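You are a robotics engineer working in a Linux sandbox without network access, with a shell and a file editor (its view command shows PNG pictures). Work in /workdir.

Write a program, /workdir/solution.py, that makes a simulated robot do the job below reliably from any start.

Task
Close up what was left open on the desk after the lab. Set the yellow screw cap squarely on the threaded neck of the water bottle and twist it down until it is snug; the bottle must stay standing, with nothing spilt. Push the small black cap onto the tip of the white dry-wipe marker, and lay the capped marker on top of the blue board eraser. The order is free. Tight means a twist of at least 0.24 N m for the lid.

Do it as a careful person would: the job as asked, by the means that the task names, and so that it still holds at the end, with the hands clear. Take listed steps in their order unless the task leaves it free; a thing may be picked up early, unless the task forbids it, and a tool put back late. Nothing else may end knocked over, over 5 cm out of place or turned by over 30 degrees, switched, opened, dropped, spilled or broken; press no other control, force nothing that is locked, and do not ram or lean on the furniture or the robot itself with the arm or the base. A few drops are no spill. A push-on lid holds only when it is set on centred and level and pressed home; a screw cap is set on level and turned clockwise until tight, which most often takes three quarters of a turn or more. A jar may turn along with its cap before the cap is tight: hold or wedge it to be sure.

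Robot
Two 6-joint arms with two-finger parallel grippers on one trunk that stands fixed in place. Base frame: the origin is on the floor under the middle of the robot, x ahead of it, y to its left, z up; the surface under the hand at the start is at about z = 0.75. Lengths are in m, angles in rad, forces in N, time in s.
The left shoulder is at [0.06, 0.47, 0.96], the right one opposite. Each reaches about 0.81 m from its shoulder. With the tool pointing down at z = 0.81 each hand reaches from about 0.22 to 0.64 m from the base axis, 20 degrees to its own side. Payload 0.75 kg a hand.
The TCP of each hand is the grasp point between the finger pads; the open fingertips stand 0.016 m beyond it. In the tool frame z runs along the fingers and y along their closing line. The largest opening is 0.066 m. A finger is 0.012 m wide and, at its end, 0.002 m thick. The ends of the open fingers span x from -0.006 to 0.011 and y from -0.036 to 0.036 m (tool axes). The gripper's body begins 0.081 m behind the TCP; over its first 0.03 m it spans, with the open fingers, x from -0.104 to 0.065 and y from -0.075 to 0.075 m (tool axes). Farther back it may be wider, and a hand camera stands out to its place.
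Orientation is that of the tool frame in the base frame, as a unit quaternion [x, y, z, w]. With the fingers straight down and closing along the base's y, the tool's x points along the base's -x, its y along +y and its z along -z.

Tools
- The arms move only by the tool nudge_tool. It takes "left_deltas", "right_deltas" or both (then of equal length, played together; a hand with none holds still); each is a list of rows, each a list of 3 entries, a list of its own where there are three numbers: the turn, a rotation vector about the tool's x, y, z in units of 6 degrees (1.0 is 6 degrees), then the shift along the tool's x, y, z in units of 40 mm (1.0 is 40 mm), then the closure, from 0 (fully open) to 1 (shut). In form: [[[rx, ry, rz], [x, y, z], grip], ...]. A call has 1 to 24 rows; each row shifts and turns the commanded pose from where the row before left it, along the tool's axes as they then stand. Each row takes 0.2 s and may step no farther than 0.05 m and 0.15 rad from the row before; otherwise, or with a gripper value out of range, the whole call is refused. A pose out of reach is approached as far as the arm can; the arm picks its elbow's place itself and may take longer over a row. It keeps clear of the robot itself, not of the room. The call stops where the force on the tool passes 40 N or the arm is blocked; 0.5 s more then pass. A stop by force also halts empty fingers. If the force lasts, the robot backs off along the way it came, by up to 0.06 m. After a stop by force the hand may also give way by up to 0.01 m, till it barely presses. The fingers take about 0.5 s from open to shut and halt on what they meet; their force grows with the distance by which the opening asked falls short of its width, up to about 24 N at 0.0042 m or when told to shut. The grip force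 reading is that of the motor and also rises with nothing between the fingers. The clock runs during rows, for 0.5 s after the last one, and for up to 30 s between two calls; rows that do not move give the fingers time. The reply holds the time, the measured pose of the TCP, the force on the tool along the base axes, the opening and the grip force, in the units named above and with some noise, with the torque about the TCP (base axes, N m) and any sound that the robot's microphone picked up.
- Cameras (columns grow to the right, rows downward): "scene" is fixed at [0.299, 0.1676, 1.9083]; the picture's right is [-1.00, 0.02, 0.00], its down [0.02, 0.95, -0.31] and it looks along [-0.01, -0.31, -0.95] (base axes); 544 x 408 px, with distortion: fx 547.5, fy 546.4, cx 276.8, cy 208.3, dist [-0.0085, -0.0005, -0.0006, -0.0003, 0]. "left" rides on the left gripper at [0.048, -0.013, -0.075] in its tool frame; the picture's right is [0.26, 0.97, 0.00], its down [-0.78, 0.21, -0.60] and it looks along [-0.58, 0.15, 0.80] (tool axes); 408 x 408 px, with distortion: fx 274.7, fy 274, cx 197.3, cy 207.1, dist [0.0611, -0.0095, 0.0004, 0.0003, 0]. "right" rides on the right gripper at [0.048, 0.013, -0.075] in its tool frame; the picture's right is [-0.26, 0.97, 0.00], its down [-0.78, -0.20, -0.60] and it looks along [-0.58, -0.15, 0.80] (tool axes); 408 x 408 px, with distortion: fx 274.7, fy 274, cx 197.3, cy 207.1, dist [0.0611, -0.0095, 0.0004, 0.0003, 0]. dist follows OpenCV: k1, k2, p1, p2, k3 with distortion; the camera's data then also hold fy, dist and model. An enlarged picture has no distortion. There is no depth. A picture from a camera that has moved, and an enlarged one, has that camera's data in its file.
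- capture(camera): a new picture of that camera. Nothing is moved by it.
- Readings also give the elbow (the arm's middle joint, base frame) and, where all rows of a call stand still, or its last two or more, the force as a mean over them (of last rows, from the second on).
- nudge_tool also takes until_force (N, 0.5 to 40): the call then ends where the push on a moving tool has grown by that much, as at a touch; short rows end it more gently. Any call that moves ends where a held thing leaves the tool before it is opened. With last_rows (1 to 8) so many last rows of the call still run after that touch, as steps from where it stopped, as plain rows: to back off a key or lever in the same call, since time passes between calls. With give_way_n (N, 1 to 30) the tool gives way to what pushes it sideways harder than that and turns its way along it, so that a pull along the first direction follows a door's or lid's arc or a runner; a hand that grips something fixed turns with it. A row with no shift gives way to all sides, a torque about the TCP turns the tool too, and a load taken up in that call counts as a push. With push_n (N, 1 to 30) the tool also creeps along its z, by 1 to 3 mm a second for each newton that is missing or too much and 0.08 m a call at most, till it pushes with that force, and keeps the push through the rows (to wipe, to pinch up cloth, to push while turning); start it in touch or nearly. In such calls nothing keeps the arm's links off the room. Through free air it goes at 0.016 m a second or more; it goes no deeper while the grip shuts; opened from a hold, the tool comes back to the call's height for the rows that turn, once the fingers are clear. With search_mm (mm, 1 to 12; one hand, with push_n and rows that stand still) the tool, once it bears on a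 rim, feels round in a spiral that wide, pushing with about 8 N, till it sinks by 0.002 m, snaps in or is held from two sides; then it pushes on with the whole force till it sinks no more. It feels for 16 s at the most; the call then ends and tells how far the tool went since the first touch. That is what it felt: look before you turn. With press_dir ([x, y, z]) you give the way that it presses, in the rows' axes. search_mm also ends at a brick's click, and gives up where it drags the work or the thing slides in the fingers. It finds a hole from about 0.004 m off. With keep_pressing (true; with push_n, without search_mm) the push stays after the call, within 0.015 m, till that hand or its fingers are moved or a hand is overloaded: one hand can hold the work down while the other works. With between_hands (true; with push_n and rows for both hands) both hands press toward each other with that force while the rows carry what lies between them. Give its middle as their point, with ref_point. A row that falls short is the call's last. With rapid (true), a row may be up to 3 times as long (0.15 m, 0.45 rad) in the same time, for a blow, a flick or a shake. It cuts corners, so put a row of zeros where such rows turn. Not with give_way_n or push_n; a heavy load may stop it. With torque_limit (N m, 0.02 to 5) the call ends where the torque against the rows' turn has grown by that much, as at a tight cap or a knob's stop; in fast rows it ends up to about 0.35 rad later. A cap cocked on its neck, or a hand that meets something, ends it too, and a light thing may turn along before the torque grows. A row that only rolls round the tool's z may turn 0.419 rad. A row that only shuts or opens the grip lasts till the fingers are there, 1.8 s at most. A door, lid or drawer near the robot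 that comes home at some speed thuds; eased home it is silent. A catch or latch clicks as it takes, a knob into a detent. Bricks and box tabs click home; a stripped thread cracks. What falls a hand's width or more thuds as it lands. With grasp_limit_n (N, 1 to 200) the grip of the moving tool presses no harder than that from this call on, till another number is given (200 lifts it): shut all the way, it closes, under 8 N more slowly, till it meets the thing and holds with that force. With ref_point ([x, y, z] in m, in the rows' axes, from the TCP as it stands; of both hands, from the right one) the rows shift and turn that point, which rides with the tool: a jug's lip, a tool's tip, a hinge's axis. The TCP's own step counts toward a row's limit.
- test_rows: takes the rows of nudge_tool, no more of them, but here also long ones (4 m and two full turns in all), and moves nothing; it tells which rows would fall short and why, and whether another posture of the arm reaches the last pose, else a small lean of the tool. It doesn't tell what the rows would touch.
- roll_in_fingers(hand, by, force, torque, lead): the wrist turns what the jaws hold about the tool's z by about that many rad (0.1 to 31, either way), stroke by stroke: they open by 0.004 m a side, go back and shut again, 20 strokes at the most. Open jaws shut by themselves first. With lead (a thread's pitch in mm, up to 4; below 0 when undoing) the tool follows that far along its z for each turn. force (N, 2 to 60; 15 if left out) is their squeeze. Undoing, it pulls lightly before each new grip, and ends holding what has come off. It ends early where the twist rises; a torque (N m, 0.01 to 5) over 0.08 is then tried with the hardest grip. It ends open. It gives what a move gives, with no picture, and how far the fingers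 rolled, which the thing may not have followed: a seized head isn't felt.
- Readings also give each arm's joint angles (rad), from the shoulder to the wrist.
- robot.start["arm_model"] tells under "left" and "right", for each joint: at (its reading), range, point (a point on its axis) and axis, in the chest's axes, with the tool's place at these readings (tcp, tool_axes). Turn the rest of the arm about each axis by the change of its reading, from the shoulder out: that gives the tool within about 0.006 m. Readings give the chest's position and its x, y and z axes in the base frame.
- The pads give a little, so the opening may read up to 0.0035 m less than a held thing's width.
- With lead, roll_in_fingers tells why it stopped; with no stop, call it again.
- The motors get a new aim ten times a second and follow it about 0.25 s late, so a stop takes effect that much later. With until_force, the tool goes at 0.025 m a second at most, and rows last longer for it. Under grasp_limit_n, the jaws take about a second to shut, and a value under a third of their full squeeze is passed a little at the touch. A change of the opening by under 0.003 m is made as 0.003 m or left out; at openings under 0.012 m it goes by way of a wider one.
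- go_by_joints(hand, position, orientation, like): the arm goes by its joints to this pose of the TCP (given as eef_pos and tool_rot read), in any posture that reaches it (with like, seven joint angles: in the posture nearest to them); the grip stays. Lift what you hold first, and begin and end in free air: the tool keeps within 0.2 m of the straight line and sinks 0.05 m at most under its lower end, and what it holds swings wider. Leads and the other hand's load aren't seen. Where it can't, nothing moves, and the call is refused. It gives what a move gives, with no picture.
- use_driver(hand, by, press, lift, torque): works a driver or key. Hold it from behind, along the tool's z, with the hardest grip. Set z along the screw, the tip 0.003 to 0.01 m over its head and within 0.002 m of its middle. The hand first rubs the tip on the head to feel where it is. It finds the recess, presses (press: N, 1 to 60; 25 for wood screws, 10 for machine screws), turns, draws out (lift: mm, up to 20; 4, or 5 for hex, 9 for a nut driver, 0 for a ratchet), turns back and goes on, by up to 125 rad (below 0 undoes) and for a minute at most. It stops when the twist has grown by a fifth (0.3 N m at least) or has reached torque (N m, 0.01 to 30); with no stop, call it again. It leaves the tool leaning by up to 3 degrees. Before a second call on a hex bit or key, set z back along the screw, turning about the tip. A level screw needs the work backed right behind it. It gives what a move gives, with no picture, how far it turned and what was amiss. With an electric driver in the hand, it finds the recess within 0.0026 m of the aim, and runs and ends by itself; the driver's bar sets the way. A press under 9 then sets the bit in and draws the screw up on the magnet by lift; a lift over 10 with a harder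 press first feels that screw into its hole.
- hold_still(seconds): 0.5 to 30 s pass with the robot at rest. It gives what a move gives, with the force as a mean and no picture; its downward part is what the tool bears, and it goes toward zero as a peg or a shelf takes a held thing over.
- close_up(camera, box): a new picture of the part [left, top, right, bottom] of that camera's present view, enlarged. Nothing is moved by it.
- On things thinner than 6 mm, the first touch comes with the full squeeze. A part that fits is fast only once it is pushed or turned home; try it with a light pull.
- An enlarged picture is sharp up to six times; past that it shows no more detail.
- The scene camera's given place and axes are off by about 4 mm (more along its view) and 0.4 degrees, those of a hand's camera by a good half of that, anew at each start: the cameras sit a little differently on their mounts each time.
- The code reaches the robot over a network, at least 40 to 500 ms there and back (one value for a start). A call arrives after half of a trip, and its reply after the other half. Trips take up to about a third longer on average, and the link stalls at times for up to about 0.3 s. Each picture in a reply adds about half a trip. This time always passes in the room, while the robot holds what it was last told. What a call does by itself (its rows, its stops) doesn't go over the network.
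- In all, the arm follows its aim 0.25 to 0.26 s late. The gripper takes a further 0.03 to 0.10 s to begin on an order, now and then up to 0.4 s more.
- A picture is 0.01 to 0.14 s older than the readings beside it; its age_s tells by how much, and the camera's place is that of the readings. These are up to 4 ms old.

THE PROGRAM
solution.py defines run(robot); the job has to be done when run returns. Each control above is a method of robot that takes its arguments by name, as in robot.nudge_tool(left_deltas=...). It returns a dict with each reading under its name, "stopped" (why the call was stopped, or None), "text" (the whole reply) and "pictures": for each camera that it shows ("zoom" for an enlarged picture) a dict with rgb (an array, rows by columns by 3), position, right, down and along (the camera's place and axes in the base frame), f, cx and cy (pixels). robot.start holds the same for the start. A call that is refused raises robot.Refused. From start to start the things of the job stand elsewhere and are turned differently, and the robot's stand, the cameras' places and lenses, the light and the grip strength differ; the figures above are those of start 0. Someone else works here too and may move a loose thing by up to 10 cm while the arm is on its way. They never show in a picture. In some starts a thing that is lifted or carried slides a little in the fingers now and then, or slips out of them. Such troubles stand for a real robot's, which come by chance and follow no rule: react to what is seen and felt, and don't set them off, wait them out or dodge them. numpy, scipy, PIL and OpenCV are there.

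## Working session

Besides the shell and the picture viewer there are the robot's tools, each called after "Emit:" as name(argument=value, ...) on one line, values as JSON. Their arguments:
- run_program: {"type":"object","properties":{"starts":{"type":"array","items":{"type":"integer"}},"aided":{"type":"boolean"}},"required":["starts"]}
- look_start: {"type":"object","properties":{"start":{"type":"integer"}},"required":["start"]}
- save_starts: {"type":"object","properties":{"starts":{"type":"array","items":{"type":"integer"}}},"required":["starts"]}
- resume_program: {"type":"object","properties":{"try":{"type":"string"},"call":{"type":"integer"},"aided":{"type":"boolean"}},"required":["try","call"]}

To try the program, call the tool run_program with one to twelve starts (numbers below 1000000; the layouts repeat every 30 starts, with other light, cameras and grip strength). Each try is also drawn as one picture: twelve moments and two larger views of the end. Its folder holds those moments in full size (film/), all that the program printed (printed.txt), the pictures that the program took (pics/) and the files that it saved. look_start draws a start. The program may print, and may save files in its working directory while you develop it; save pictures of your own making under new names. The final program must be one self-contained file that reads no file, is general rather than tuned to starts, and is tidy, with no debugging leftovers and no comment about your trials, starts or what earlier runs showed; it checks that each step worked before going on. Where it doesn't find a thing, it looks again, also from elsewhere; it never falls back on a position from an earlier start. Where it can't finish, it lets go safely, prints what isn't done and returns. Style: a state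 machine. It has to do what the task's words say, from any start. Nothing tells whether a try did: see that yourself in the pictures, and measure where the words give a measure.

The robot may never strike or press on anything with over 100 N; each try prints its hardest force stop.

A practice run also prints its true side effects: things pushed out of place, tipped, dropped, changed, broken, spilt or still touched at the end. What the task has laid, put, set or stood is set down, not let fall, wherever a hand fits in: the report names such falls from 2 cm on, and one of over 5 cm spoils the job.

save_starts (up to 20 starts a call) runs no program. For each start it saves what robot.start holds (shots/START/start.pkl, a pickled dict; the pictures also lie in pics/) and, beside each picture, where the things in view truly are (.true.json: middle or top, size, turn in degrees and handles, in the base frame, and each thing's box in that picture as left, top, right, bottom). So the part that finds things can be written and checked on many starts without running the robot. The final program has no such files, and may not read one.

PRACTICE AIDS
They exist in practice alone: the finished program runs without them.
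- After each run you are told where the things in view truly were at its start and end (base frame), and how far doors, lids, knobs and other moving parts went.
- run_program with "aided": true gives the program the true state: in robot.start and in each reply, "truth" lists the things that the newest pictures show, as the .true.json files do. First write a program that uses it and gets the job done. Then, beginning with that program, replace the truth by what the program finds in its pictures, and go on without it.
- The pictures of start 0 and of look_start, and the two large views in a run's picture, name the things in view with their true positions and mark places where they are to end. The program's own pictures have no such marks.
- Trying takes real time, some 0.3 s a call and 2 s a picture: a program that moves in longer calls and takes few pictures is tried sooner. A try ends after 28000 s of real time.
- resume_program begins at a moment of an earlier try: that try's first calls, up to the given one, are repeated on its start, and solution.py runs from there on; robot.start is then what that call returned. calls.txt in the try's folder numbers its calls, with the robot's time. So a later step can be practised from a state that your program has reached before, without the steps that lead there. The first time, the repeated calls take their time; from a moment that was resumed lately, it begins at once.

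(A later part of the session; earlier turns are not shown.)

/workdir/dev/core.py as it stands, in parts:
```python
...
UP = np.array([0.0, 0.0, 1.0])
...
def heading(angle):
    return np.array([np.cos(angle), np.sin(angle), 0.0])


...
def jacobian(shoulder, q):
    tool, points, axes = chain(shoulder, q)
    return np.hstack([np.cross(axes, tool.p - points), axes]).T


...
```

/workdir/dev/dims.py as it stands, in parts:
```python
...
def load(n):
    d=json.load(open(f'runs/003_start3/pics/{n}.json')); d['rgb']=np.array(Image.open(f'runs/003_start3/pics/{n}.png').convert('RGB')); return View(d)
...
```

View /workdir/dev/o.png

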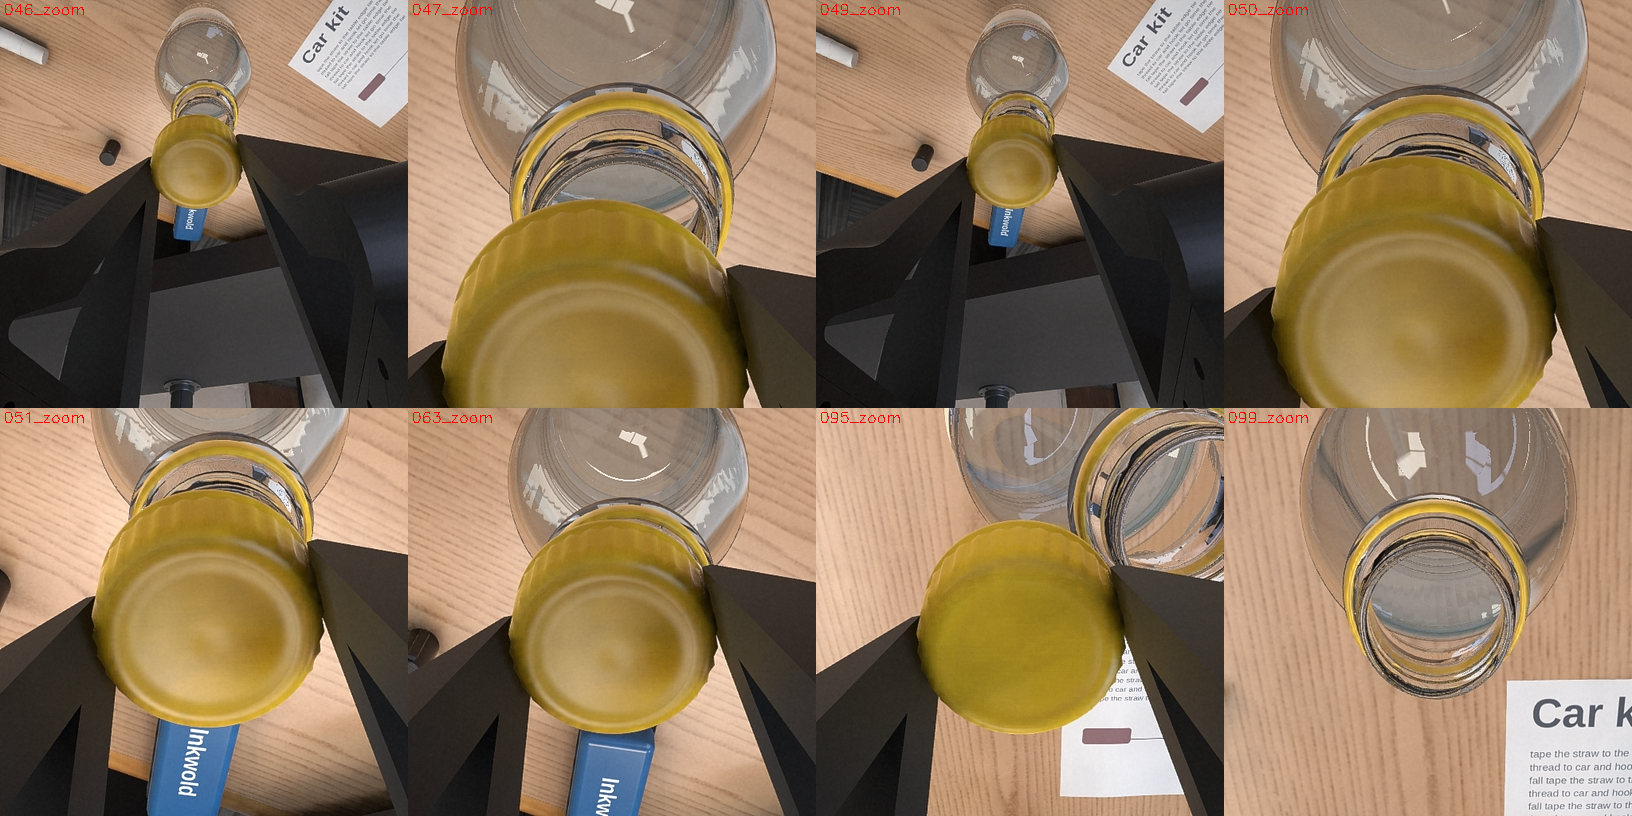

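```bash
cd /workdir; cat > dev/t_ik.py <<'E'
import sys,pickle; sys.path.insert(0,'/workdir/dev')
from core import *
np.set_printoptions(precision=1,suppress=True,linewidth=200,formatter={'float':lambda v:'%5.1f'%v})
O=pickle.load(open(sys.argv[1],'rb')); sh=np.array([0.06,-0.47,0.96])
for j in map(int,sys.argv[2]):
    S=[o for o in O if o[0]==('stair',j)]; print('joint',j)
    for o in S[:int(sys.argv[3])]:
        J=jacobian(sh,o[4]); h=heading(o[4][0]); t=np.cross(UP,h)
        print('%5.1f'%((o[2][j]-S[0][2][j])*1e3),'dq',(o[4]-o[3])*1e3,'off',(o[2]-o[4])*1e3,'F r,t,z',np.array([o[5]@h,o[5]@t,o[5][2]]),'T',10*np.array([o[6]@h,o[6]@t,o[6][2]]))
E
python3 dev/t_ik.py runs/007_start0/fr.pkl 52 30
```

```text
joint 5
  0.0 dq [ -0.2   0.0  -0.0  -0.1  -0.0  -0.0] off [  0.6 -13.9  -0.1   2.0  -3.1   1.7] F r,t,z [  4.3   0.6   0.5] T [ -0.3   1.6   0.0]
  2.0 dq [  0.0   0.0   0.0   0.0   0.0   0.0] off [  0.6 -13.9  -0.1   2.0  -3.1   3.7] F r,t,z [  4.5   0.1   0.1] T [ -0.5   1.8  -0.1]
  4.0 dq [ -0.2   0.0  -0.0  -0.2  -0.0   5.0] off [  0.8 -13.9  -0.1   2.2  -3.1   0.7] F r,t,z [  1.8   0.6  -1.0] T [ -0.1  -3.0   0.4]
  6.0 dq [ -0.0  -0.1   0.2  -0.0   0.2  -0.0] off [  0.8 -13.8  -0.3   2.2  -3.3   2.7] F r,t,z [  1.9   1.0  -0.7] T [  0.0  -2.8   0.2]
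  8.0 dq [  0.0   0.0   0.0   0.0   0.0   0.0] off [  0.8 -13.8  -0.3   2.2  -3.3   4.7] F r,t,z [  0.6  -0.1  -1.8] T [ -0.3  -2.2   0.7]
 10.0 dq [  0.1  -0.4   0.1   0.0   0.2   0.0] off [  0.7 -13.4  -0.4   2.2  -3.5   6.7] F r,t,z [  1.3  -0.2  -0.9] T [ -0.1  -2.3   0.5]
 12.0 dq [ -0.1   0.1  -0.1   0.3   0.2   0.4] off [  0.9 -13.5  -0.3   1.9  -3.8   8.3] F r,t,z [  1.3   0.5  -0.5] T [ -0.4  -1.8   0.4]
 14.0 dq [ -2.9  -0.3   0.9   4.0  -1.0   1.5] off [  3.8 -13.2  -1.2  -2.1  -2.8   8.8] F r,t,z [  9.1  -0.1   2.1] T [ -1.0   4.5   0.6]
 16.0 dq [ -0.0  -0.1   0.6   0.0  -1.1   0.0] off [  3.8 -13.1  -1.8  -2.1  -1.7  10.8] F r,t,z [  8.3   0.8   2.1] T [ -1.0   4.1   0.4]
 18.0 dq [  0.2   0.2   0.3  -0.5   0.2   5.1] off [  3.6 -13.3  -2.1  -1.7  -1.9   7.7] F r,t,z [ -5.8   0.7  -2.4] T [ -0.1  -4.3   0.5]
 20.0 dq [  0.0   0.1  -0.9   0.0   1.0   0.0] off [  3.6 -13.4  -1.2  -1.7  -2.8   9.7] F r,t,z [ -5.6   0.3  -1.9] T [ -0.0  -4.1   0.2]
 22.0 dq [ -0.1  -0.2  -0.0   0.2   0.1   0.4] off [  3.7 -13.2  -1.2  -1.9  -2.9  11.3] F r,t,z [ -4.7   0.6  -2.5] T [ -0.2  -4.2   0.4]
 24.0 dq [ -0.1   0.2  -0.8   0.3   0.5   5.0] off [  3.8 -13.4  -0.4  -2.1  -3.4   8.3] F r,t,z [ -6.5   0.4  -2.5] T [ -0.1  -4.6   0.3]
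 26.0 dq [  0.1  -0.1  -0.7   0.0  -0.3   0.0] off [  3.6 -13.3   0.3  -2.2  -3.1  10.3] F r,t,z [ -5.6  -0.3  -3.3] T [  0.0  -3.6   0.3]
 24.0 dq [  0.0  -0.2  -0.0  -0.0   0.1  -0.0] off [  3.6 -13.1   0.4  -2.2  -3.2   8.3] F r,t,z [ -4.6  -0.2  -3.0] T [ -0.2  -3.3   0.6]
 22.0 dq [  0.1  -0.1  -0.2   0.0  -0.0   0.0] off [  3.5 -13.1   0.5  -2.2  -3.2   6.2] F r,t,z [ -4.6  -0.1  -1.2] T [  0.2  -3.1   0.4]
 20.0 dq [ -0.1   0.6  -1.5  -0.0   1.6  -0.0] off [  3.6 -13.6   2.0  -2.2  -4.7   4.3] F r,t,z [ -4.2   0.2  -2.2] T [  0.0  -3.2   0.3]
 18.0 dq [  0.0  -0.2  -0.0  -0.0   0.1  -0.0] off [  3.6 -13.5   2.1  -2.2  -4.8   2.3] F r,t,z [ -3.5  -0.4  -1.4] T [ -0.2  -1.6   0.2]
 16.0 dq [  0.0  -0.2  -0.0  -0.0   0.1  -0.0] off [  3.6 -13.3   2.1  -2.2  -4.8   0.3] F r,t,z [ -3.3   0.1  -1.5] T [ -0.2  -1.6  -0.1]
 14.0 dq [  0.2   0.1  -0.1  -0.0  -0.1  -5.4] off [  3.5 -13.4   2.2  -2.1  -4.7   3.7] F r,t,z [ -2.8   0.2  -1.0] T [ -0.5  -1.4  -0.4]
 12.0 dq [ -0.1  -0.1  -0.2  -0.0  -0.0  -0.0] off [  3.6 -13.3   2.4  -2.1  -4.7   1.7] F r,t,z [ -3.8   0.3  -2.1] T [ -0.2  -1.1  -0.8]
 10.0 dq [  0.0   0.0   0.0   0.0   0.0   0.0] off [  3.6 -13.3   2.4  -2.1  -4.7  -0.3] F r,t,z [ -2.2  -0.5  -0.7] T [ -0.2  -1.2  -0.7]
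  8.0 dq [  0.0  -0.2  -0.0  -0.0   0.1  -0.0] off [  3.6 -13.2   2.4  -2.1  -4.8  -2.3] F r,t,z [ -2.8   0.7  -0.4] T [ -0.2  -1.5  -0.6]
  6.0 dq [ -0.2   0.1  -0.1   0.1  -0.1  -5.1] off [  3.7 -13.2   2.6  -2.2  -4.7   0.8] F r,t,z [ -3.7  -0.1  -1.0] T [  0.1  -1.8  -0.2]
  4.0 dq [  0.1   0.3  -0.9   0.0   0.5   0.0] off [  3.6 -13.6   3.5  -2.2  -5.2  -1.2] F r,t,z [ -3.3   0.5  -1.1] T [ -0.2  -1.4  -0.3]
  2.0 dq [  0.0  -0.2  -0.0  -0.0   0.1  -0.0] off [  3.6 -13.4   3.5  -2.2  -5.2  -3.2] F r,t,z [ -2.8  -0.0  -1.8] T [ -0.0  -1.2  -0.3]
 -0.0 dq [ -0.4  -0.2   1.1   1.3  -0.5  -7.0] off [  4.1 -13.2   2.4  -3.5  -4.8   1.8] F r,t,z [ 11.9   0.8   3.2] T [ -0.6   2.4   0.0]
 -2.0 dq [ -0.2  -0.0   0.4   0.1   0.2  -1.4] off [  4.3 -13.1   2.0  -3.6  -5.0   1.2] F r,t,z [  6.9   1.4   2.0] T [ -0.4   1.6  -0.9]
 -4.0 dq [ -0.1   0.1   0.2  -0.0   0.0  -0.0] off [  4.4 -13.2   1.9  -3.5  -5.0  -0.8] F r,t,z [  5.2   1.2   1.4] T [ -0.1   1.5  -0.5]
 -6.0 dq [ -0.0   0.2   0.0   0.0  -0.1   0.0] off [  4.4 -13.4   1.8  -3.5  -5.0  -2.8] F r,t,z [  0.5   0.7  -0.3] T [ -0.4   0.4   0.0]
joint 2
  0.0 dq [ -0.1  -0.2  -0.2  -0.0   0.0  -0.0] off [ -0.1 -13.8   1.5   2.0  -4.6  -0.0] F r,t,z [ -5.4  -0.9  -2.0] T [  0.5  -3.9  -0.1]
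  1.5 dq [ -0.0  -0.2  -0.0   0.0   0.1   0.0] off [ -0.1 -13.6   3.0   2.0  -4.7  -0.0] F r,t,z [  9.4   1.3   2.2] T [ -0.0   2.0  -0.2]
  3.0 dq [ -0.0   0.2   0.3  -0.0   0.1  -0.0] off [ -0.1 -13.8   4.2   2.0  -4.7  -0.0] F r,t,z [  8.9   1.2   1.2] T [  0.1   1.4  -0.2]
  4.5 dq [ -0.0  -0.2   0.9  -0.2  -0.2   0.0] off [ -0.0 -13.6   4.8   2.2  -4.5  -0.0] F r,t,z [ 11.2   1.6   2.1] T [  0.4   2.9  -0.1]
  6.0 dq [  0.0   0.5   0.1  -0.0  -0.2  -0.0] off [ -0.0 -14.0   6.2   2.2  -4.3  -0.0] F r,t,z [  9.8  -0.2   2.0] T [ -0.1   2.9  -0.1]
  7.5 dq [ -0.2  -1.1   5.6   0.3  -1.9   0.4] off [  0.1 -12.9   2.1   1.9  -2.5  -0.4] F r,t,z [  8.5   0.8   1.0] T [  0.4   1.4   0.1]
  9.0 dq [ -0.4   0.1   0.2   0.3   0.0  -0.1] off [  0.6 -13.0   3.5   1.6  -2.5  -0.3] F r,t,z [  4.8   1.2  -0.4] T [  0.2  -0.8  -0.3]
 10.5 dq [ -0.0  -0.1   0.2  -0.0   0.2  -0.0] off [  0.6 -12.9   4.7   1.6  -2.7  -0.3] F r,t,z [  9.7   1.1   2.1] T [ -0.1   1.5  -0.2]
 12.0 dq [ -0.1   0.1   5.1  -0.1  -1.7  -0.0] off [  0.7 -12.9   1.1   1.7  -1.0  -0.3] F r,t,z [  8.1   0.4   1.7] T [  0.0   1.8  -0.2]
 13.5 dq [ -0.0  -0.2  -0.0   0.0   0.1   0.0] off [  0.7 -12.8   2.7   1.7  -1.1  -0.3] F r,t,z [ -1.2   0.2  -0.3] T [  0.4  -2.6   0.0]
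 15.0 dq [  0.2   0.1   1.0   0.2   1.0   0.0] off [  0.5 -12.9   3.1   1.4  -2.1  -0.3] F r,t,z [ 12.2   0.1   2.6] T [  0.1   1.4   0.2]
 16.5 dq [ -0.1  -0.1   1.0  -0.0  -0.9  -0.0] off [  0.7 -12.8   3.6   1.5  -1.2  -0.2] F r,t,z [ 10.8  -0.4   2.0] T [  0.1   1.3   0.1]
 18.0 dq [  0.3   0.3   1.8   0.3  -0.1   0.0] off [  0.4 -13.1   3.3   1.2  -1.1  -0.3] F r,t,z [ 11.8  -0.4   1.9] T [  0.5   1.4  -0.1]
 19.5 dq [  0.9  -0.3  -0.0  -5.7   3.5   1.5] off [ -0.5 -12.8   4.8   6.9  -4.6  -1.8] F r,t,z [ -1.2  -0.7  -1.0] T [  0.8  -4.4   0.2]
 21.0 dq [  0.2   0.3  -0.5  -0.2   1.5   0.1] off [ -0.7 -13.1   6.8   7.1  -6.0  -1.8] F r,t,z [  2.6  -1.0  -0.1] T [  0.5  -0.8   0.3]
 22.5 dq [ -0.0  -0.7   1.5   5.1   1.5   0.1] off [ -0.6 -12.4   6.8   1.9  -7.5  -1.9] F r,t,z [ -7.3   0.6  -2.3] T [ -0.8  -4.3  -0.4]
 24.0 dq [ -0.1   0.3  -0.9  -0.0   0.5  -0.0] off [ -0.5 -12.7   9.3   2.0  -8.0  -1.9] F r,t,z [  1.5  -0.3   0.7] T [ -0.5  -0.2   0.2]
 25.5 dq [ -0.1  -0.3   0.9  -0.0  -0.5  -0.0] off [ -0.4 -12.4   9.8   2.0  -7.5  -1.9] F r,t,z [  1.6   1.4   0.9] T [ -0.8  -0.2   0.2]
 24.0 dq [  0.2   0.2   0.1  -0.2   0.4   0.1] off [ -0.6 -12.6   8.3   2.2  -7.9  -1.9] F r,t,z [  1.5   0.7   0.0] T [ -0.7  -0.2  -0.1]
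 22.5 dq [ -0.1  -0.1   0.1  -0.0   0.1  -0.0] off [ -0.5 -12.6   6.6   2.2  -8.0  -1.9] F r,t,z [ -6.8   0.7  -1.8] T [ -0.6  -3.7  -0.1]
 21.0 dq [ -0.1  -0.1  -0.2  -0.0  -0.0  -0.0] off [ -0.4 -12.5   5.3   2.3  -7.9  -1.9] F r,t,z [  2.1   0.0   0.3] T [  0.1   1.0   0.4]
 19.5 dq [  0.0   0.0   0.0   0.0   0.0   0.0] off [ -0.4 -12.5   3.8   2.3  -7.9  -1.9] F r,t,z [ -8.8   0.0  -2.5] T [  0.1  -3.8  -0.3]
 18.0 dq [ -0.1   0.4  -1.6   0.2   1.2  -0.0] off [ -0.3 -12.8   3.9   2.1  -9.1  -1.8] F r,t,z [ -8.6   1.0  -2.8] T [  0.0  -3.3  -0.4]
 16.5 dq [ -0.1   0.1  -3.0  -0.0   2.2  -0.0] off [ -0.2 -13.0   5.3   2.1 -11.3  -1.8] F r,t,z [-14.6  -0.4  -3.7] T [  0.2  -4.2  -0.1]
 15.0 dq [ -0.1  -0.5  -4.3  -0.0   3.3  -0.0] off [ -0.1 -12.5   8.1   2.1 -14.7  -1.8] F r,t,z [-15.8  -0.2  -4.4] T [ -0.1  -4.2  -0.1]
 13.5 dq [ -0.1   0.5  -1.2  -0.0   0.3  -0.0] off [ -0.0 -13.0   7.8   2.2 -15.0  -1.8] F r,t,z [ -6.3  -0.1  -1.1] T [  0.3  -0.6  -0.4]
 12.0 dq [  0.0  -0.2  -0.3   0.0  -0.1   0.0] off [ -0.0 -12.8   6.6   2.2 -14.9  -1.8] F r,t,z [-14.7   0.6  -3.7] T [ -0.1  -3.3   0.0]
 10.5 dq [  0.1   0.4   1.5   0.2 -10.9   0.0] off [ -0.2 -13.2   3.6   2.0  -4.1  -1.8] F r,t,z [  1.8  -0.2  -0.9] T [  0.4  -2.0   0.0]
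  9.0 dq [  0.1  -0.1  -0.2   0.0   1.4   0.0] off [ -0.3 -13.1   2.3   2.0  -5.5  -1.8] F r,t,z [ -4.8  -0.5  -2.0] T [  0.3  -3.6   0.5]
  7.5 dq [ -0.1  -0.2   0.2   0.2   0.5  -0.0] off [ -0.2 -12.9   0.7   1.8  -6.0  -1.8] F r,t,z [-11.9  -0.8  -3.5] T [  0.0  -4.2  -0.3]
```

```bash
cd /workdir; ls; ls src dev runs; wc -l src/*.py dev/*.py; cat src/a_geometry.py
```

```text
dev
pics
runs
shots
solution.py
src
start0
dev:
D.npy
__pycache__
build.sh
core.py
dims.py
fing0.py
fing1.py
fing2.py
fit0.py
fr.py
fr2.py
grip0.py
h.py
kin.py
lib.py
look.py
m0.png
m12.png
m18.png
m24.png
m6.png
mont.py
o.png
o1.png
o2.png
ortho0.py
ov.py
plot.py
reg0.py
reg1.py
t_dim.py
t_fit.py
t_fr.py
t_ik.py
t_k.py
t_map.py
t_q.py
tab.py
tab2.py
v_004_start3.pkl
v_004_start8.pkl
v_006_start0.pkl
vis.py

runs:
003_start3
004_start3
004_start8
005_start37
006_start0
007_start0
008_start0
009_start0
010_start10

src:
a_geometry.py
b_vision.py
c_arm.py
d_things.py
   154 src/a_geometry.py
   337 src/b_vision.py
   275 src/c_arm.py
    24 src/d_things.py
   790 dev/core.py
    20 dev/dims.py
    16 dev/fing0.py
    25 dev/fing1.py
    23 dev/fing2.py
    30 dev/fit0.py
    17 dev/fr.py
    23 dev/fr2.py
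    19 dev/grip0.py
    50 dev/h.py
    32 dev/kin.py
    52 dev/lib.py
    14 dev/look.py
    13 dev/mont.py
    21 dev/ortho0.py
    34 dev/ov.py
    17 dev/plot.py
    19 dev/reg0.py
    19 dev/reg1.py
     9 dev/t_dim.py
    20 dev/t_fit.py
    12 dev/t_fr.py
     9 dev/t_ik.py
    19 dev/t_k.py
    21 dev/t_map.py
    22 dev/t_q.py
    10 dev/tab.py
    12 dev/tab2.py
   101 dev/vis.py
  2259 total
import cv2
import numpy as np
from scipy.optimize import least_squares
from scipy.spatial.transform import Rotation

MM = 0.001
DEG = np.pi / 180
DESK_Z = 0.75
UP = np.array([0.0, 0.0, 1.0])


class Setback(Exception):
    """A step did not work; the state machine looks again and decides anew."""


# ------------------------------------------------------------------ geometry

def unit(v):
    return np.asarray(v, float) / np.linalg.norm(v)


def flat(v):
    return np.array([v[0], v[1], 0.0])


def heading(angle):
    return np.array([np.cos(angle), np.sin(angle), 0.0])


def azimuth(v):
    return float(np.arctan2(v[1], v[0]))


def wrap(angle):
    return (angle + np.pi) % (2 * np.pi) - np.pi


def angle_between(a, b):
    return float(np.arctan2(np.linalg.norm(np.cross(a, b)), np.dot(a, b)))


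def rot_x(a):
    c, s = np.cos(a), np.sin(a)
    return np.array([[1, 0, 0], [0, c, -s], [0, s, c]])


def rot_y(a):
    c, s = np.cos(a), np.sin(a)
    return np.array([[c, 0, s], [0, 1, 0], [-s, 0, c]])


def rot_z(a):
    c, s = np.cos(a), np.sin(a)
    return np.array([[c, -s, 0], [s, c, 0], [0, 0, 1]])


def turn(vector):
    return cv2.Rodrigues(np.array(vector, float))[0]


def turn_of(matrix):
    return Rotation.from_matrix(matrix).as_rotvec()


def swing(a, b):
    """The least turn that takes direction a to direction b."""
    axis = np.cross(a, b)
    if np.linalg.norm(axis) < 1e-9:
        axis = np.cross(a, np.eye(3)[np.argmin(np.abs(a))])
    return turn(unit(axis) * angle_between(a, b))


def pointing(yaw, lean=0.0, roll=0.0):
    """Tool axes: fingers down, the camera looking toward `yaw`, then leant that way and rolled."""
    return rot_z(yaw) @ rot_y(-lean) @ np.diag([-1.0, 1.0, -1.0]) @ rot_z(roll)


class Pose:
    def __init__(self, p=(0, 0, 0), R=np.eye(3)):
        self.p, self.R = np.array(p, float), np.array(R, float)

    def __matmul__(self, other):
        return Pose(self.p + self.R @ other.p, self.R @ other.R)

    def inverse(self):
        return Pose(-self.R.T @ self.p, self.R.T)

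    def place(self, points):
        return np.asarray(points) @ self.R.T + self.p

    def local(self, points):
        return (np.asarray(points) - self.p) @ self.R

    def moved(self, shift, rotation=(0, 0, 0)):
        """Shifted, and turned about its own origin, along the outer frame's axes."""
        return Pose(self.p + shift, turn(rotation) @ self.R)

    def gap_to(self, other):
        return np.r_[other.p - self.p, turn_of(other.R @ self.R.T)]

    def toward(self, other, share):
        gap = self.gap_to(other) * share
        return self.moved(gap[:3], gap[3:])

    @property
    def axis(self):
        return self.R[:, 2]


# ---------------------------------------------------------------- kinematics

UPPER_ARM = np.array([0.05955, 0.0, 0.3])
FOREARM, HAND = 0.3, 0.1998
JOINT_LOW = np.array([-3.05, -1.81, 0.04, -3.05, -1.83, -3.05])
JOINT_HIGH = np.array([3.05, 1.22, 3.10, 3.05, 2.19, 3.05])


def chain(shoulder, q):
    """The tool's pose, and a point on each joint's axis with that axis."""
    upper = rot_z(q[0]) @ rot_y(q[1])
    elbow = shoulder + upper @ UPPER_ARM
    fore = upper @ rot_y(q[2] - np.pi / 2)
    wrist = elbow + FOREARM * fore[:, 0]
    hand = fore @ rot_x(q[3]) @ rot_y(q[4])
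    tool = Pose(wrist + HAND * hand[:, 0], hand @ rot_x(q[5]) @ rot_y(np.pi / 2))
    points = np.array([shoulder, shoulder, elbow, wrist, wrist, wrist])
    axes = np.array([UP, upper[:, 1], upper[:, 1], fore[:, 0], hand[:, 1], hand[:, 0]])
    return tool, points, axes


def jacobian(shoulder, q):
    tool, points, axes = chain(shoulder, q)
    return np.hstack([np.cross(axes, tool.p - points), axes]).T


def joints_for(shoulder, tool, near=None):
    """Elbow-up joint angles for a tool pose, or None where it is out of reach."""
    w = tool.p - HAND * tool.axis - shoulder
    upper, bend = np.linalg.norm(UPPER_ARM), np.arctan2(UPPER_ARM[0], UPPER_ARM[2])
    cosine = (w @ w - upper ** 2 - FOREARM ** 2) / (2 * upper * FOREARM)
    if abs(cosine) >= 1:
        return None
    elbow = np.arccos(cosine)
    lift = np.arctan2(np.hypot(w[0], w[1]), w[2]) - np.arctan2(
        FOREARM * np.sin(elbow), upper + FOREARM * cosine)
    arm = [azimuth(w), lift - bend, elbow + bend]
    m = (rot_z(arm[0]) @ rot_y(lift + elbow - np.pi / 2)).T @ tool.R @ rot_y(-np.pi / 2)
    roll, pitch = np.arctan2(m[1, 0], -m[2, 0]), np.arccos(np.clip(m[0, 0], -1, 1))
    twist = np.arctan2(m[0, 1], m[0, 2])
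    wrists = np.array([[roll, pitch, twist], [wrap(roll + np.pi), -pitch, wrap(twist + np.pi)]])
    distance = np.abs(wrists[:, 0] - (0.0 if near is None else near[3]))
    return np.r_[arm, wrists[np.argmin(distance)]]
```

```bash
cd /workdir; cat src/b_vision.py src/d_things.py
```

```text
# ------------------------------------------------------------------ pictures

class View:
    """An undistorted picture with the pose of its camera."""

    def __init__(self, picture):
        self.K = np.array([[picture["f"], 0, picture["cx"]],
                           [0, picture.get("fy", picture["f"]), picture["cy"]], [0, 0, 1.0]])
        self.rgb = np.ascontiguousarray(picture["rgb"])
        self.size = self.rgb.shape[1::-1]
        if "dist" in picture:
            maps = cv2.initUndistortRectifyMap(self.K, np.array(picture["dist"], float), None,
                                               self.K, self.size, cv2.CV_32FC1)
            self.rgb = cv2.remap(self.rgb, *maps, cv2.INTER_CUBIC)
        axes = np.array([picture["right"], picture["down"], picture["along"]]).T
        self.pose = Pose(picture["position"], Rotation.from_matrix(axes).as_matrix())
        self.hidden = np.zeros(self.size[::-1], bool)

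    def project(self, points):
        d = self.pose.local(points) @ self.K.T
        return d[..., :2] / np.maximum(d[..., 2:], 1e-4)

    def rays(self, pixels):
        pixels = np.asarray(pixels, float)
        straight = np.concatenate([pixels, np.ones_like(pixels[..., :1])], -1)
        return straight @ np.linalg.inv(self.K).T @ self.pose.R.T

    def on_level(self, pixels, z=DESK_Z):
        d = self.rays(pixels)
        return self.pose.p + d * (z - self.pose.p[2]) / np.minimum(d[..., 2:], -1e-6)

    def homography(self, z=DESK_Z):
        x, y, height = self.pose.p
        return self.K @ self.pose.R.T @ np.array([[1, 0, -x], [0, 1, -y], [0, 0, z - height]])

    def pixels(self):
        return np.stack(np.meshgrid(np.arange(self.size[0]), np.arange(self.size[1])), -1)

    def pixel_size(self, point):
        return self.pose.local(point)[2] / self.K[0, 0]

    def shows(self, points, margin=3):
        u = np.round(self.project(np.atleast_2d(points))).astype(int)
        inside = np.all((u >= margin) & (u < np.array(self.size) - margin), -1)
        inside[inside] = ~self.hidden[u[inside, 1], u[inside, 0]]
        return inside

    def hide(self, points, margin):
        """Marks the outline of a convex part as hiding what lies behind it."""
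        points = points[self.pose.local(points)[:, 2] > 5 * MM]
        if len(points) >= 3:
            hull = cv2.convexHull(np.clip(self.project(points), -2e4, 2e4).astype(np.int32))
            mask = cv2.fillConvexPoly(np.zeros(self.hidden.shape, np.uint8), hull, 1)
            self.hidden |= grow(mask, 2 * margin + 1)


def shrink(mask, n):
    return cv2.erode(mask.astype(np.uint8), np.ones((n, n), np.uint8), borderValue=0) > 0


def grow(mask, n):
    return cv2.dilate(mask.astype(np.uint8), np.ones((n, n), np.uint8)) > 0


def blur(image, sigma, mask=None):
    if mask is None:
        return cv2.GaussianBlur(image, (0, 0), sigma)
    weight = mask.astype(np.float32)
    return blur(image * weight, sigma) / (blur(weight, sigma) + 1e-4)


def channels(rgb):
    return np.moveaxis(np.asarray(rgb, np.float32), -1, 0)


def is_wood(rgb):
    r, g, b = channels(blur(rgb, 1.0))
    return (r > 60) & (r - b > 0.13 * r) & (r > 1.04 * g) & (b > 0.3 * r)


def lightness(rgb):
    return np.log(np.maximum(np.asarray(rgb, np.float32) @ np.float32([0.2, 0.45, 0.35]), 0) + 10)


def grain(shade, mask):
    detail = blur(shade, 0.8, mask) - blur(shade, 4.0, mask)
    contrast = np.sqrt(blur(detail * detail, 12, mask) + 0.004 ** 2)
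    return np.clip(detail / contrast, -2.5, 2.5) * mask


class DeskMap:
    """The desk top's wood grain seen from above. It tells where a hand camera truly is."""

    CELL, ORIGIN, SIZE = 0.5 * MM, np.array([0.05, -0.7]), (1800, 2000)

    def __init__(self):
        self.to_metres = np.array([[self.CELL, 0, self.ORIGIN[0]],
                                   [0, self.CELL, self.ORIGIN[1]], [0, 0, 1]])
        self.shade = np.zeros(self.SIZE[::-1], np.float32)
        self.wood = np.zeros(self.SIZE[::-1], bool)

    def add(self, view):
        """Fills in the wood that this view shows and the map lacks."""
        warp = view.homography() @ self.to_metres
        rays = view.rays(view.pixels())
        sharp = (DESK_Z - view.pose.p[2]) / np.minimum(rays[..., 2], -1e-6) < 1.6 * MM * view.K[0, 0]
        usable = shrink(is_wood(view.rgb) & ~view.hidden & sharp, 5).astype(np.uint8)
        wood = cv2.warpPerspective(usable, warp, self.SIZE, flags=cv2.WARP_INVERSE_MAP) > 0
        shade = cv2.warpPerspective(lightness(view.rgb), warp, self.SIZE,
                                    flags=cv2.INTER_CUBIC | cv2.WARP_INVERSE_MAP)
        coarse = blur(shade[::4, ::4].copy(), 5, wood[::4, ::4])
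        new = wood & ~self.wood
        self.shade[new] = (shade - cv2.resize(coarse, self.SIZE))[new]
        self.wood |= wood

    def expected(self, view):
        """The grain as this view should show it, and where it is known."""
        warp = view.homography() @ self.to_metres
        triple = np.array([[3, 0, 1], [0, 3, 1], [0, 0, 1.0]])
        large = cv2.warpPerspective(self.shade, triple @ warp, (3 * view.size[0], 3 * view.size[1]))
        shade = cv2.resize(large, view.size, interpolation=cv2.INTER_AREA)
        known = cv2.warpPerspective(self.wood.astype(np.uint8), warp, view.size,
                                    flags=cv2.INTER_NEAREST) > 0
        rays = view.rays(view.pixels())
        known &= rays[..., 2] < -0.25 * np.linalg.norm(rays, axis=-1)
        return grain(shade, known), known

    def match_patches(self, view, seen, wood, reach, half=18, step=14):
        """Moves the view's pose to where most patches of grain agree; gives their number."""
        expected = np.pad(self.expected(view)[0], reach)
        cover = cv2.blur(wood.astype(np.float32), (2 * half + 1,) * 2)
        pairs = []
        for y in range(half, view.size[1] - half, step):
            for x in range(half, view.size[0] - half, step):
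                if cover[y, x] < 0.85:
                    continue
                patch = seen[y - half:y + half + 1, x - half:x + half + 1]
                window = expected[y - half:y + half + 2 * reach + 1, x - half:x + half + 2 * reach + 1]
                score = cv2.matchTemplate(window, patch, cv2.TM_CCORR) / ((patch * patch).sum() + 1)
                row, column = np.unravel_index(score.argmax(), score.shape)
                if score[row, column] > 0.35:
                    pairs.append((x, y, x + column - reach, y + row - reach))
        if len(pairs) < 12:
            return 0
        pairs = np.array(pairs, float)
        pixels, points = pairs[:, :2].copy(), view.on_level(pairs[:, 2:])
        found, _, _, agreeing = cv2.solvePnPRansac(
            points, pixels, view.K, None, iterationsCount=1500, reprojectionError=2.0,
            confidence=0.9999, flags=cv2.SOLVEPNP_AP3P)
        if not found or len(agreeing) < 10:
            return 0
        pixels, points, start = pixels[agreeing.ravel()], points[agreeing.ravel()], view.pose

        def misfit(x):
            view.pose = start.moved(x[:3], x[3:])
            return np.r_[(view.project(points) - pixels).ravel(), x[:3] / 0.01, x[3:] / 0.05]

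        misfit(least_squares(misfit, np.zeros(6)).x)
        return len(agreeing)

    def align(self, view, seen, wood):
        """Polishes the view's pose pixel by pixel; gives its covariance, or None on a poor match."""
        local = view.rays(view.pixels()) @ view.pose.R
        seen_slope = np.gradient(seen)
        for _ in range(6):
            expected, known = self.expected(view)
            use = shrink(known & wood, 3)
            if use.sum() < 5000:
                return None
            likeness = blur(expected * seen, 8, use) / np.sqrt(
                blur(expected ** 2, 8, use) * blur(seen ** 2, 8, use) + 1e-6)
            x, y = local[use, 0], local[use, 1]
            nearness = local[use] @ view.pose.R[2] / (DESK_Z - view.pose.p[2])
            zero = np.zeros_like(x)
            across = np.stack([nearness, zero, -x * nearness, -x * y, 1 + x * x, -y], -1)
            along = np.stack([zero, nearness, -y * nearness, -1 - y * y, x * y, x], -1)
            first, second = (view.K[0, 0] * (gx[use, None] * across + gy[use, None] * along)
                             for gy, gx in (np.gradient(expected), seen_slope))
            weight = np.clip(likeness[use, None], 0, 1) ** 3
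            normal = (first * weight).T @ second
            normal = (normal + normal.T) / 2
            if np.linalg.eigvalsh(normal)[0] <= 0:
                return None
            step = np.linalg.solve(normal, ((first + second) / 2 * weight).T @ (seen - expected)[use])
            view.pose = view.pose.moved(view.pose.R @ step[:3], view.pose.R @ step[3:])
            if np.abs(step).max() < 1e-4:
                break
        good = likeness[use] > 0.6
        if good.mean() < 0.45 or good.sum() < 4000:
            return None
        axes = np.kron(np.eye(2), view.pose.R)
        return 10 * axes @ np.linalg.inv(normal) @ axes.T

    def locate(self, view):
        """Corrects the view's pose in place; gives its covariance, or None and leaves the pose."""
        wood = shrink(is_wood(view.rgb) & ~view.hidden, 7)
        seen, guess = grain(lightness(view.rgb), wood), view.pose
        for reaches in ((6,), (45, 6)):
            if all(self.match_patches(view, seen, wood, reach) for reach in reaches):
                covariance = self.align(view, seen, wood)
                if covariance is not None:
                    return covariance
            view.pose = guess
        return None


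# ----------------------------------------------------------- fitting outlines

def yellowness(rgb):
    r, g, b = channels(rgb)
    return (np.minimum(r, 1.25 * g) - b - 1.5 * np.maximum(r - 1.25 * g, 0)) / (r + b + 30)


def blueness(rgb):
    r, _, b = channels(rgb)
    return (b - r) / (r + b + 30)


def whiteness(rgb):
    r, _, b = channels(rgb)
    return 0.5 * np.log(np.maximum(b, 0) + 10) - np.abs(r - b) / (r + b + 30) * 2


def blackness(rgb):
    return -0.5 * np.log(np.maximum(channels(rgb)[0], 0) + 15)


def ring(radius, z, n=48):
    a = np.linspace(0, 2 * np.pi, n, endpoint=False)
    return np.stack([radius * np.cos(a), radius * np.sin(a), np.full(n, z)], -1)


def turned(*profile):
    """Points on a round body about z, from (radius, z) pairs in millimetres."""
    return np.vstack([ring(r * MM, z * MM) for r, z in profile])


def outline(view, pose, body, spacing=2.5):
    """Points of a convex body that lie on its outline in the view, with the outward normals."""
    pixels = view.project(pose.place(body))
    order = cv2.convexHull(pixels.astype(np.float32), returnPoints=False).ravel()
    order = np.r_[order, order[0]]
    sides = np.diff(pixels[order], axis=0)
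    lengths = np.linalg.norm(sides, axis=1) + 1e-9
    ends = np.cumsum(lengths)
    at = np.linspace(0, ends[-1], int(np.clip(ends[-1] / spacing, 24, 220)), endpoint=False)
    side = np.searchsorted(ends, at, side="right")
    share = (1 - (ends[side] - at) / lengths[side])[:, None]
    points = body[order[side]] * (1 - share) + body[order[side + 1]] * share
    normals = np.stack([sides[side, 1], -sides[side, 0]], -1) / lengths[side, None]
    outward = np.sum(normals * (pixels[order[side]] - pixels.mean(0)), 1) > 0
    return points, np.where(outward[:, None], normals, -normals)


def find_edges(view, pixels, normals, score, reach, least):
    """How far along each normal the score falls off; NaN where it shows no such edge."""
    steps = np.arange(-2 * reach - 7, 2 * reach + 8) / 2
    at = (pixels[:, None] + normals[:, None] * steps[:, None]).astype(np.float32)
    colours = cv2.remap(view.rgb.astype(np.float32), at[..., 0], at[..., 1], cv2.INTER_LINEAR)
    blocked = cv2.remap(view.hidden.astype(np.uint8), at[..., 0], at[..., 1], cv2.INTER_NEAREST,
                        borderValue=1)
    value = score(colours)
    fall = (value[:, 2:-12] + value[:, 4:-10] - value[:, 10:-4] - value[:, 12:-2]) / 2
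    fall[grow_along(blocked, 9)[:, 7:-7]] = 0
    best = np.argmax(fall * np.exp(-0.5 * (steps[7:-7] / (1.2 * reach + 1)) ** 2), axis=1)
    rows = np.arange(len(best))
    window = colours[rows[:, None], best[:, None] + np.arange(1, 14)]
    inner, outer = window[:, :2].mean(1), window[:, -2:].mean(1)
    contrast = inner - outer
    share = np.einsum("nkc,nc->nk", window - outer[:, None], contrast) / (
        np.sum(contrast ** 2, 1, keepdims=True) + 1)
    offset = steps[best + 7] + (np.clip(share, 0, 1).sum(1) - 6.5) / 2
    return np.where(fall[rows, best] > least, offset, np.nan)


def grow_along(mask, n):
    return cv2.dilate(mask.astype(np.uint8), np.ones((1, n), np.uint8)) > 0


class Fit:
    """A fitted pose, the share of the outline in sight, and the share of that which agreed."""

    def __init__(self, pose, in_sight=0.0, agreed=0.0):
        self.pose, self.in_sight, self.agreed = pose, in_sight, agreed

    def holds(self, in_sight=0.5, agreed=0.6):
        return self.in_sight >= in_sight and self.agreed >= agreed


def fit_outline(views, parts, pose_of, spread, search):
    """Fits the pose `pose_of(x)` so that the parts' outlines lie on edges in the views.

    A part is (body, score, least fall, filter of its outline's points); `spread` tells how far
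    each x may be from zero and `search` how far, in metres, an edge may be from its place.
    """
    x = np.zeros(len(spread))
    for search_share in (1.0, 0.5, 0.25, 0.0, 0.0):
        pose, found, total, in_sight = pose_of(x), [], 0, 0
        for view in views:
            if view.pose.local(pose.p)[2] < 0.02:
                continue
            size = view.pixel_size(pose.p)
            reach = int(np.clip(search * search_share / size, 2, 40))
            for body, score, least, keep in parts:
                points, normals = outline(view, pose, body)
                if keep is not None:
                    kept = keep(points, pose.local(view.pose.p))
                    points, normals = points[kept], normals[kept]
                total += len(points)
                shown = view.shows(pose.place(points)) if len(points) else np.zeros(0, bool)
                if not shown.any():
                    continue
                points, normals = points[shown], normals[shown]
                pixels = view.project(pose.place(points))
                offset = find_edges(view, pixels, normals, score, reach, least)
                ok = ~np.isnan(offset)
                in_sight += len(points)
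                found.append((view, points[ok], normals[ok], pixels[ok] + normals[ok] * offset[ok, None],
                              max(0.5, 0.25 * MM / size)))
        if sum(len(entry[1]) for entry in found) < 8:
            return Fit(pose)

        def distances(y):
            placed = pose_of(y)
            return np.concatenate([np.sum((v.project(placed.place(p)) - e) * n, 1) / noise
                                   for v, p, n, e, noise in found])

        softness = 1 + 6 * search_share

        def misfit(y):
            d = distances(y)
            return np.r_[np.sign(d) * softness * np.sqrt(np.log1p((d / softness) ** 2)), y / spread]

        x = least_squares(misfit, x, x_scale=spread, max_nfev=25).x
    return Fit(pose_of(x), in_sight / total, float(np.sum(np.abs(distances(x)) < 2.2)) / in_sight)


# -------------------------------------------------------------------- things

def between(low, high):
    return lambda points, eye: (points[:, 2] >= low * MM - 1e-6) & (points[:, 2] <= high * MM + 1e-6)


def facing(points, eye):
    return points[:, :2] @ unit(eye[:2]) > -2 * MM


def box(x, y, low, high):
    return np.array([[a * x, b * y, z] for a in (-1, 1) for b in (-1, 1) for z in (low, high)]) * MM


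LID = [(turned((16, 0), (16, 13)), yellowness, 0.12, None)]
CAP = [(turned((9.5, 0), (9.5, 34)), blackness, 0.12, None)]
NECK = [(turned((15.4, 198.2), (16, 199.2), (15.4, 200.2)), yellowness, 0.12, facing)]
ERASER = [(np.vstack([box(55, 22.5, 0, 8), box(53, 21.5, 8, 25), box(51, 19, 25, 28)]), blackness, 0.15, None)]
MARKER = [(turned((8.5, 0), (8.5, 83)), whiteness, 0.15, between(0, 80)),
          (turned((8.5, 83), (8.5, 91)), blackness, 0.15, None)]


def shifted(pose, x):
    return pose.moved([x[0], x[1], 0])
```

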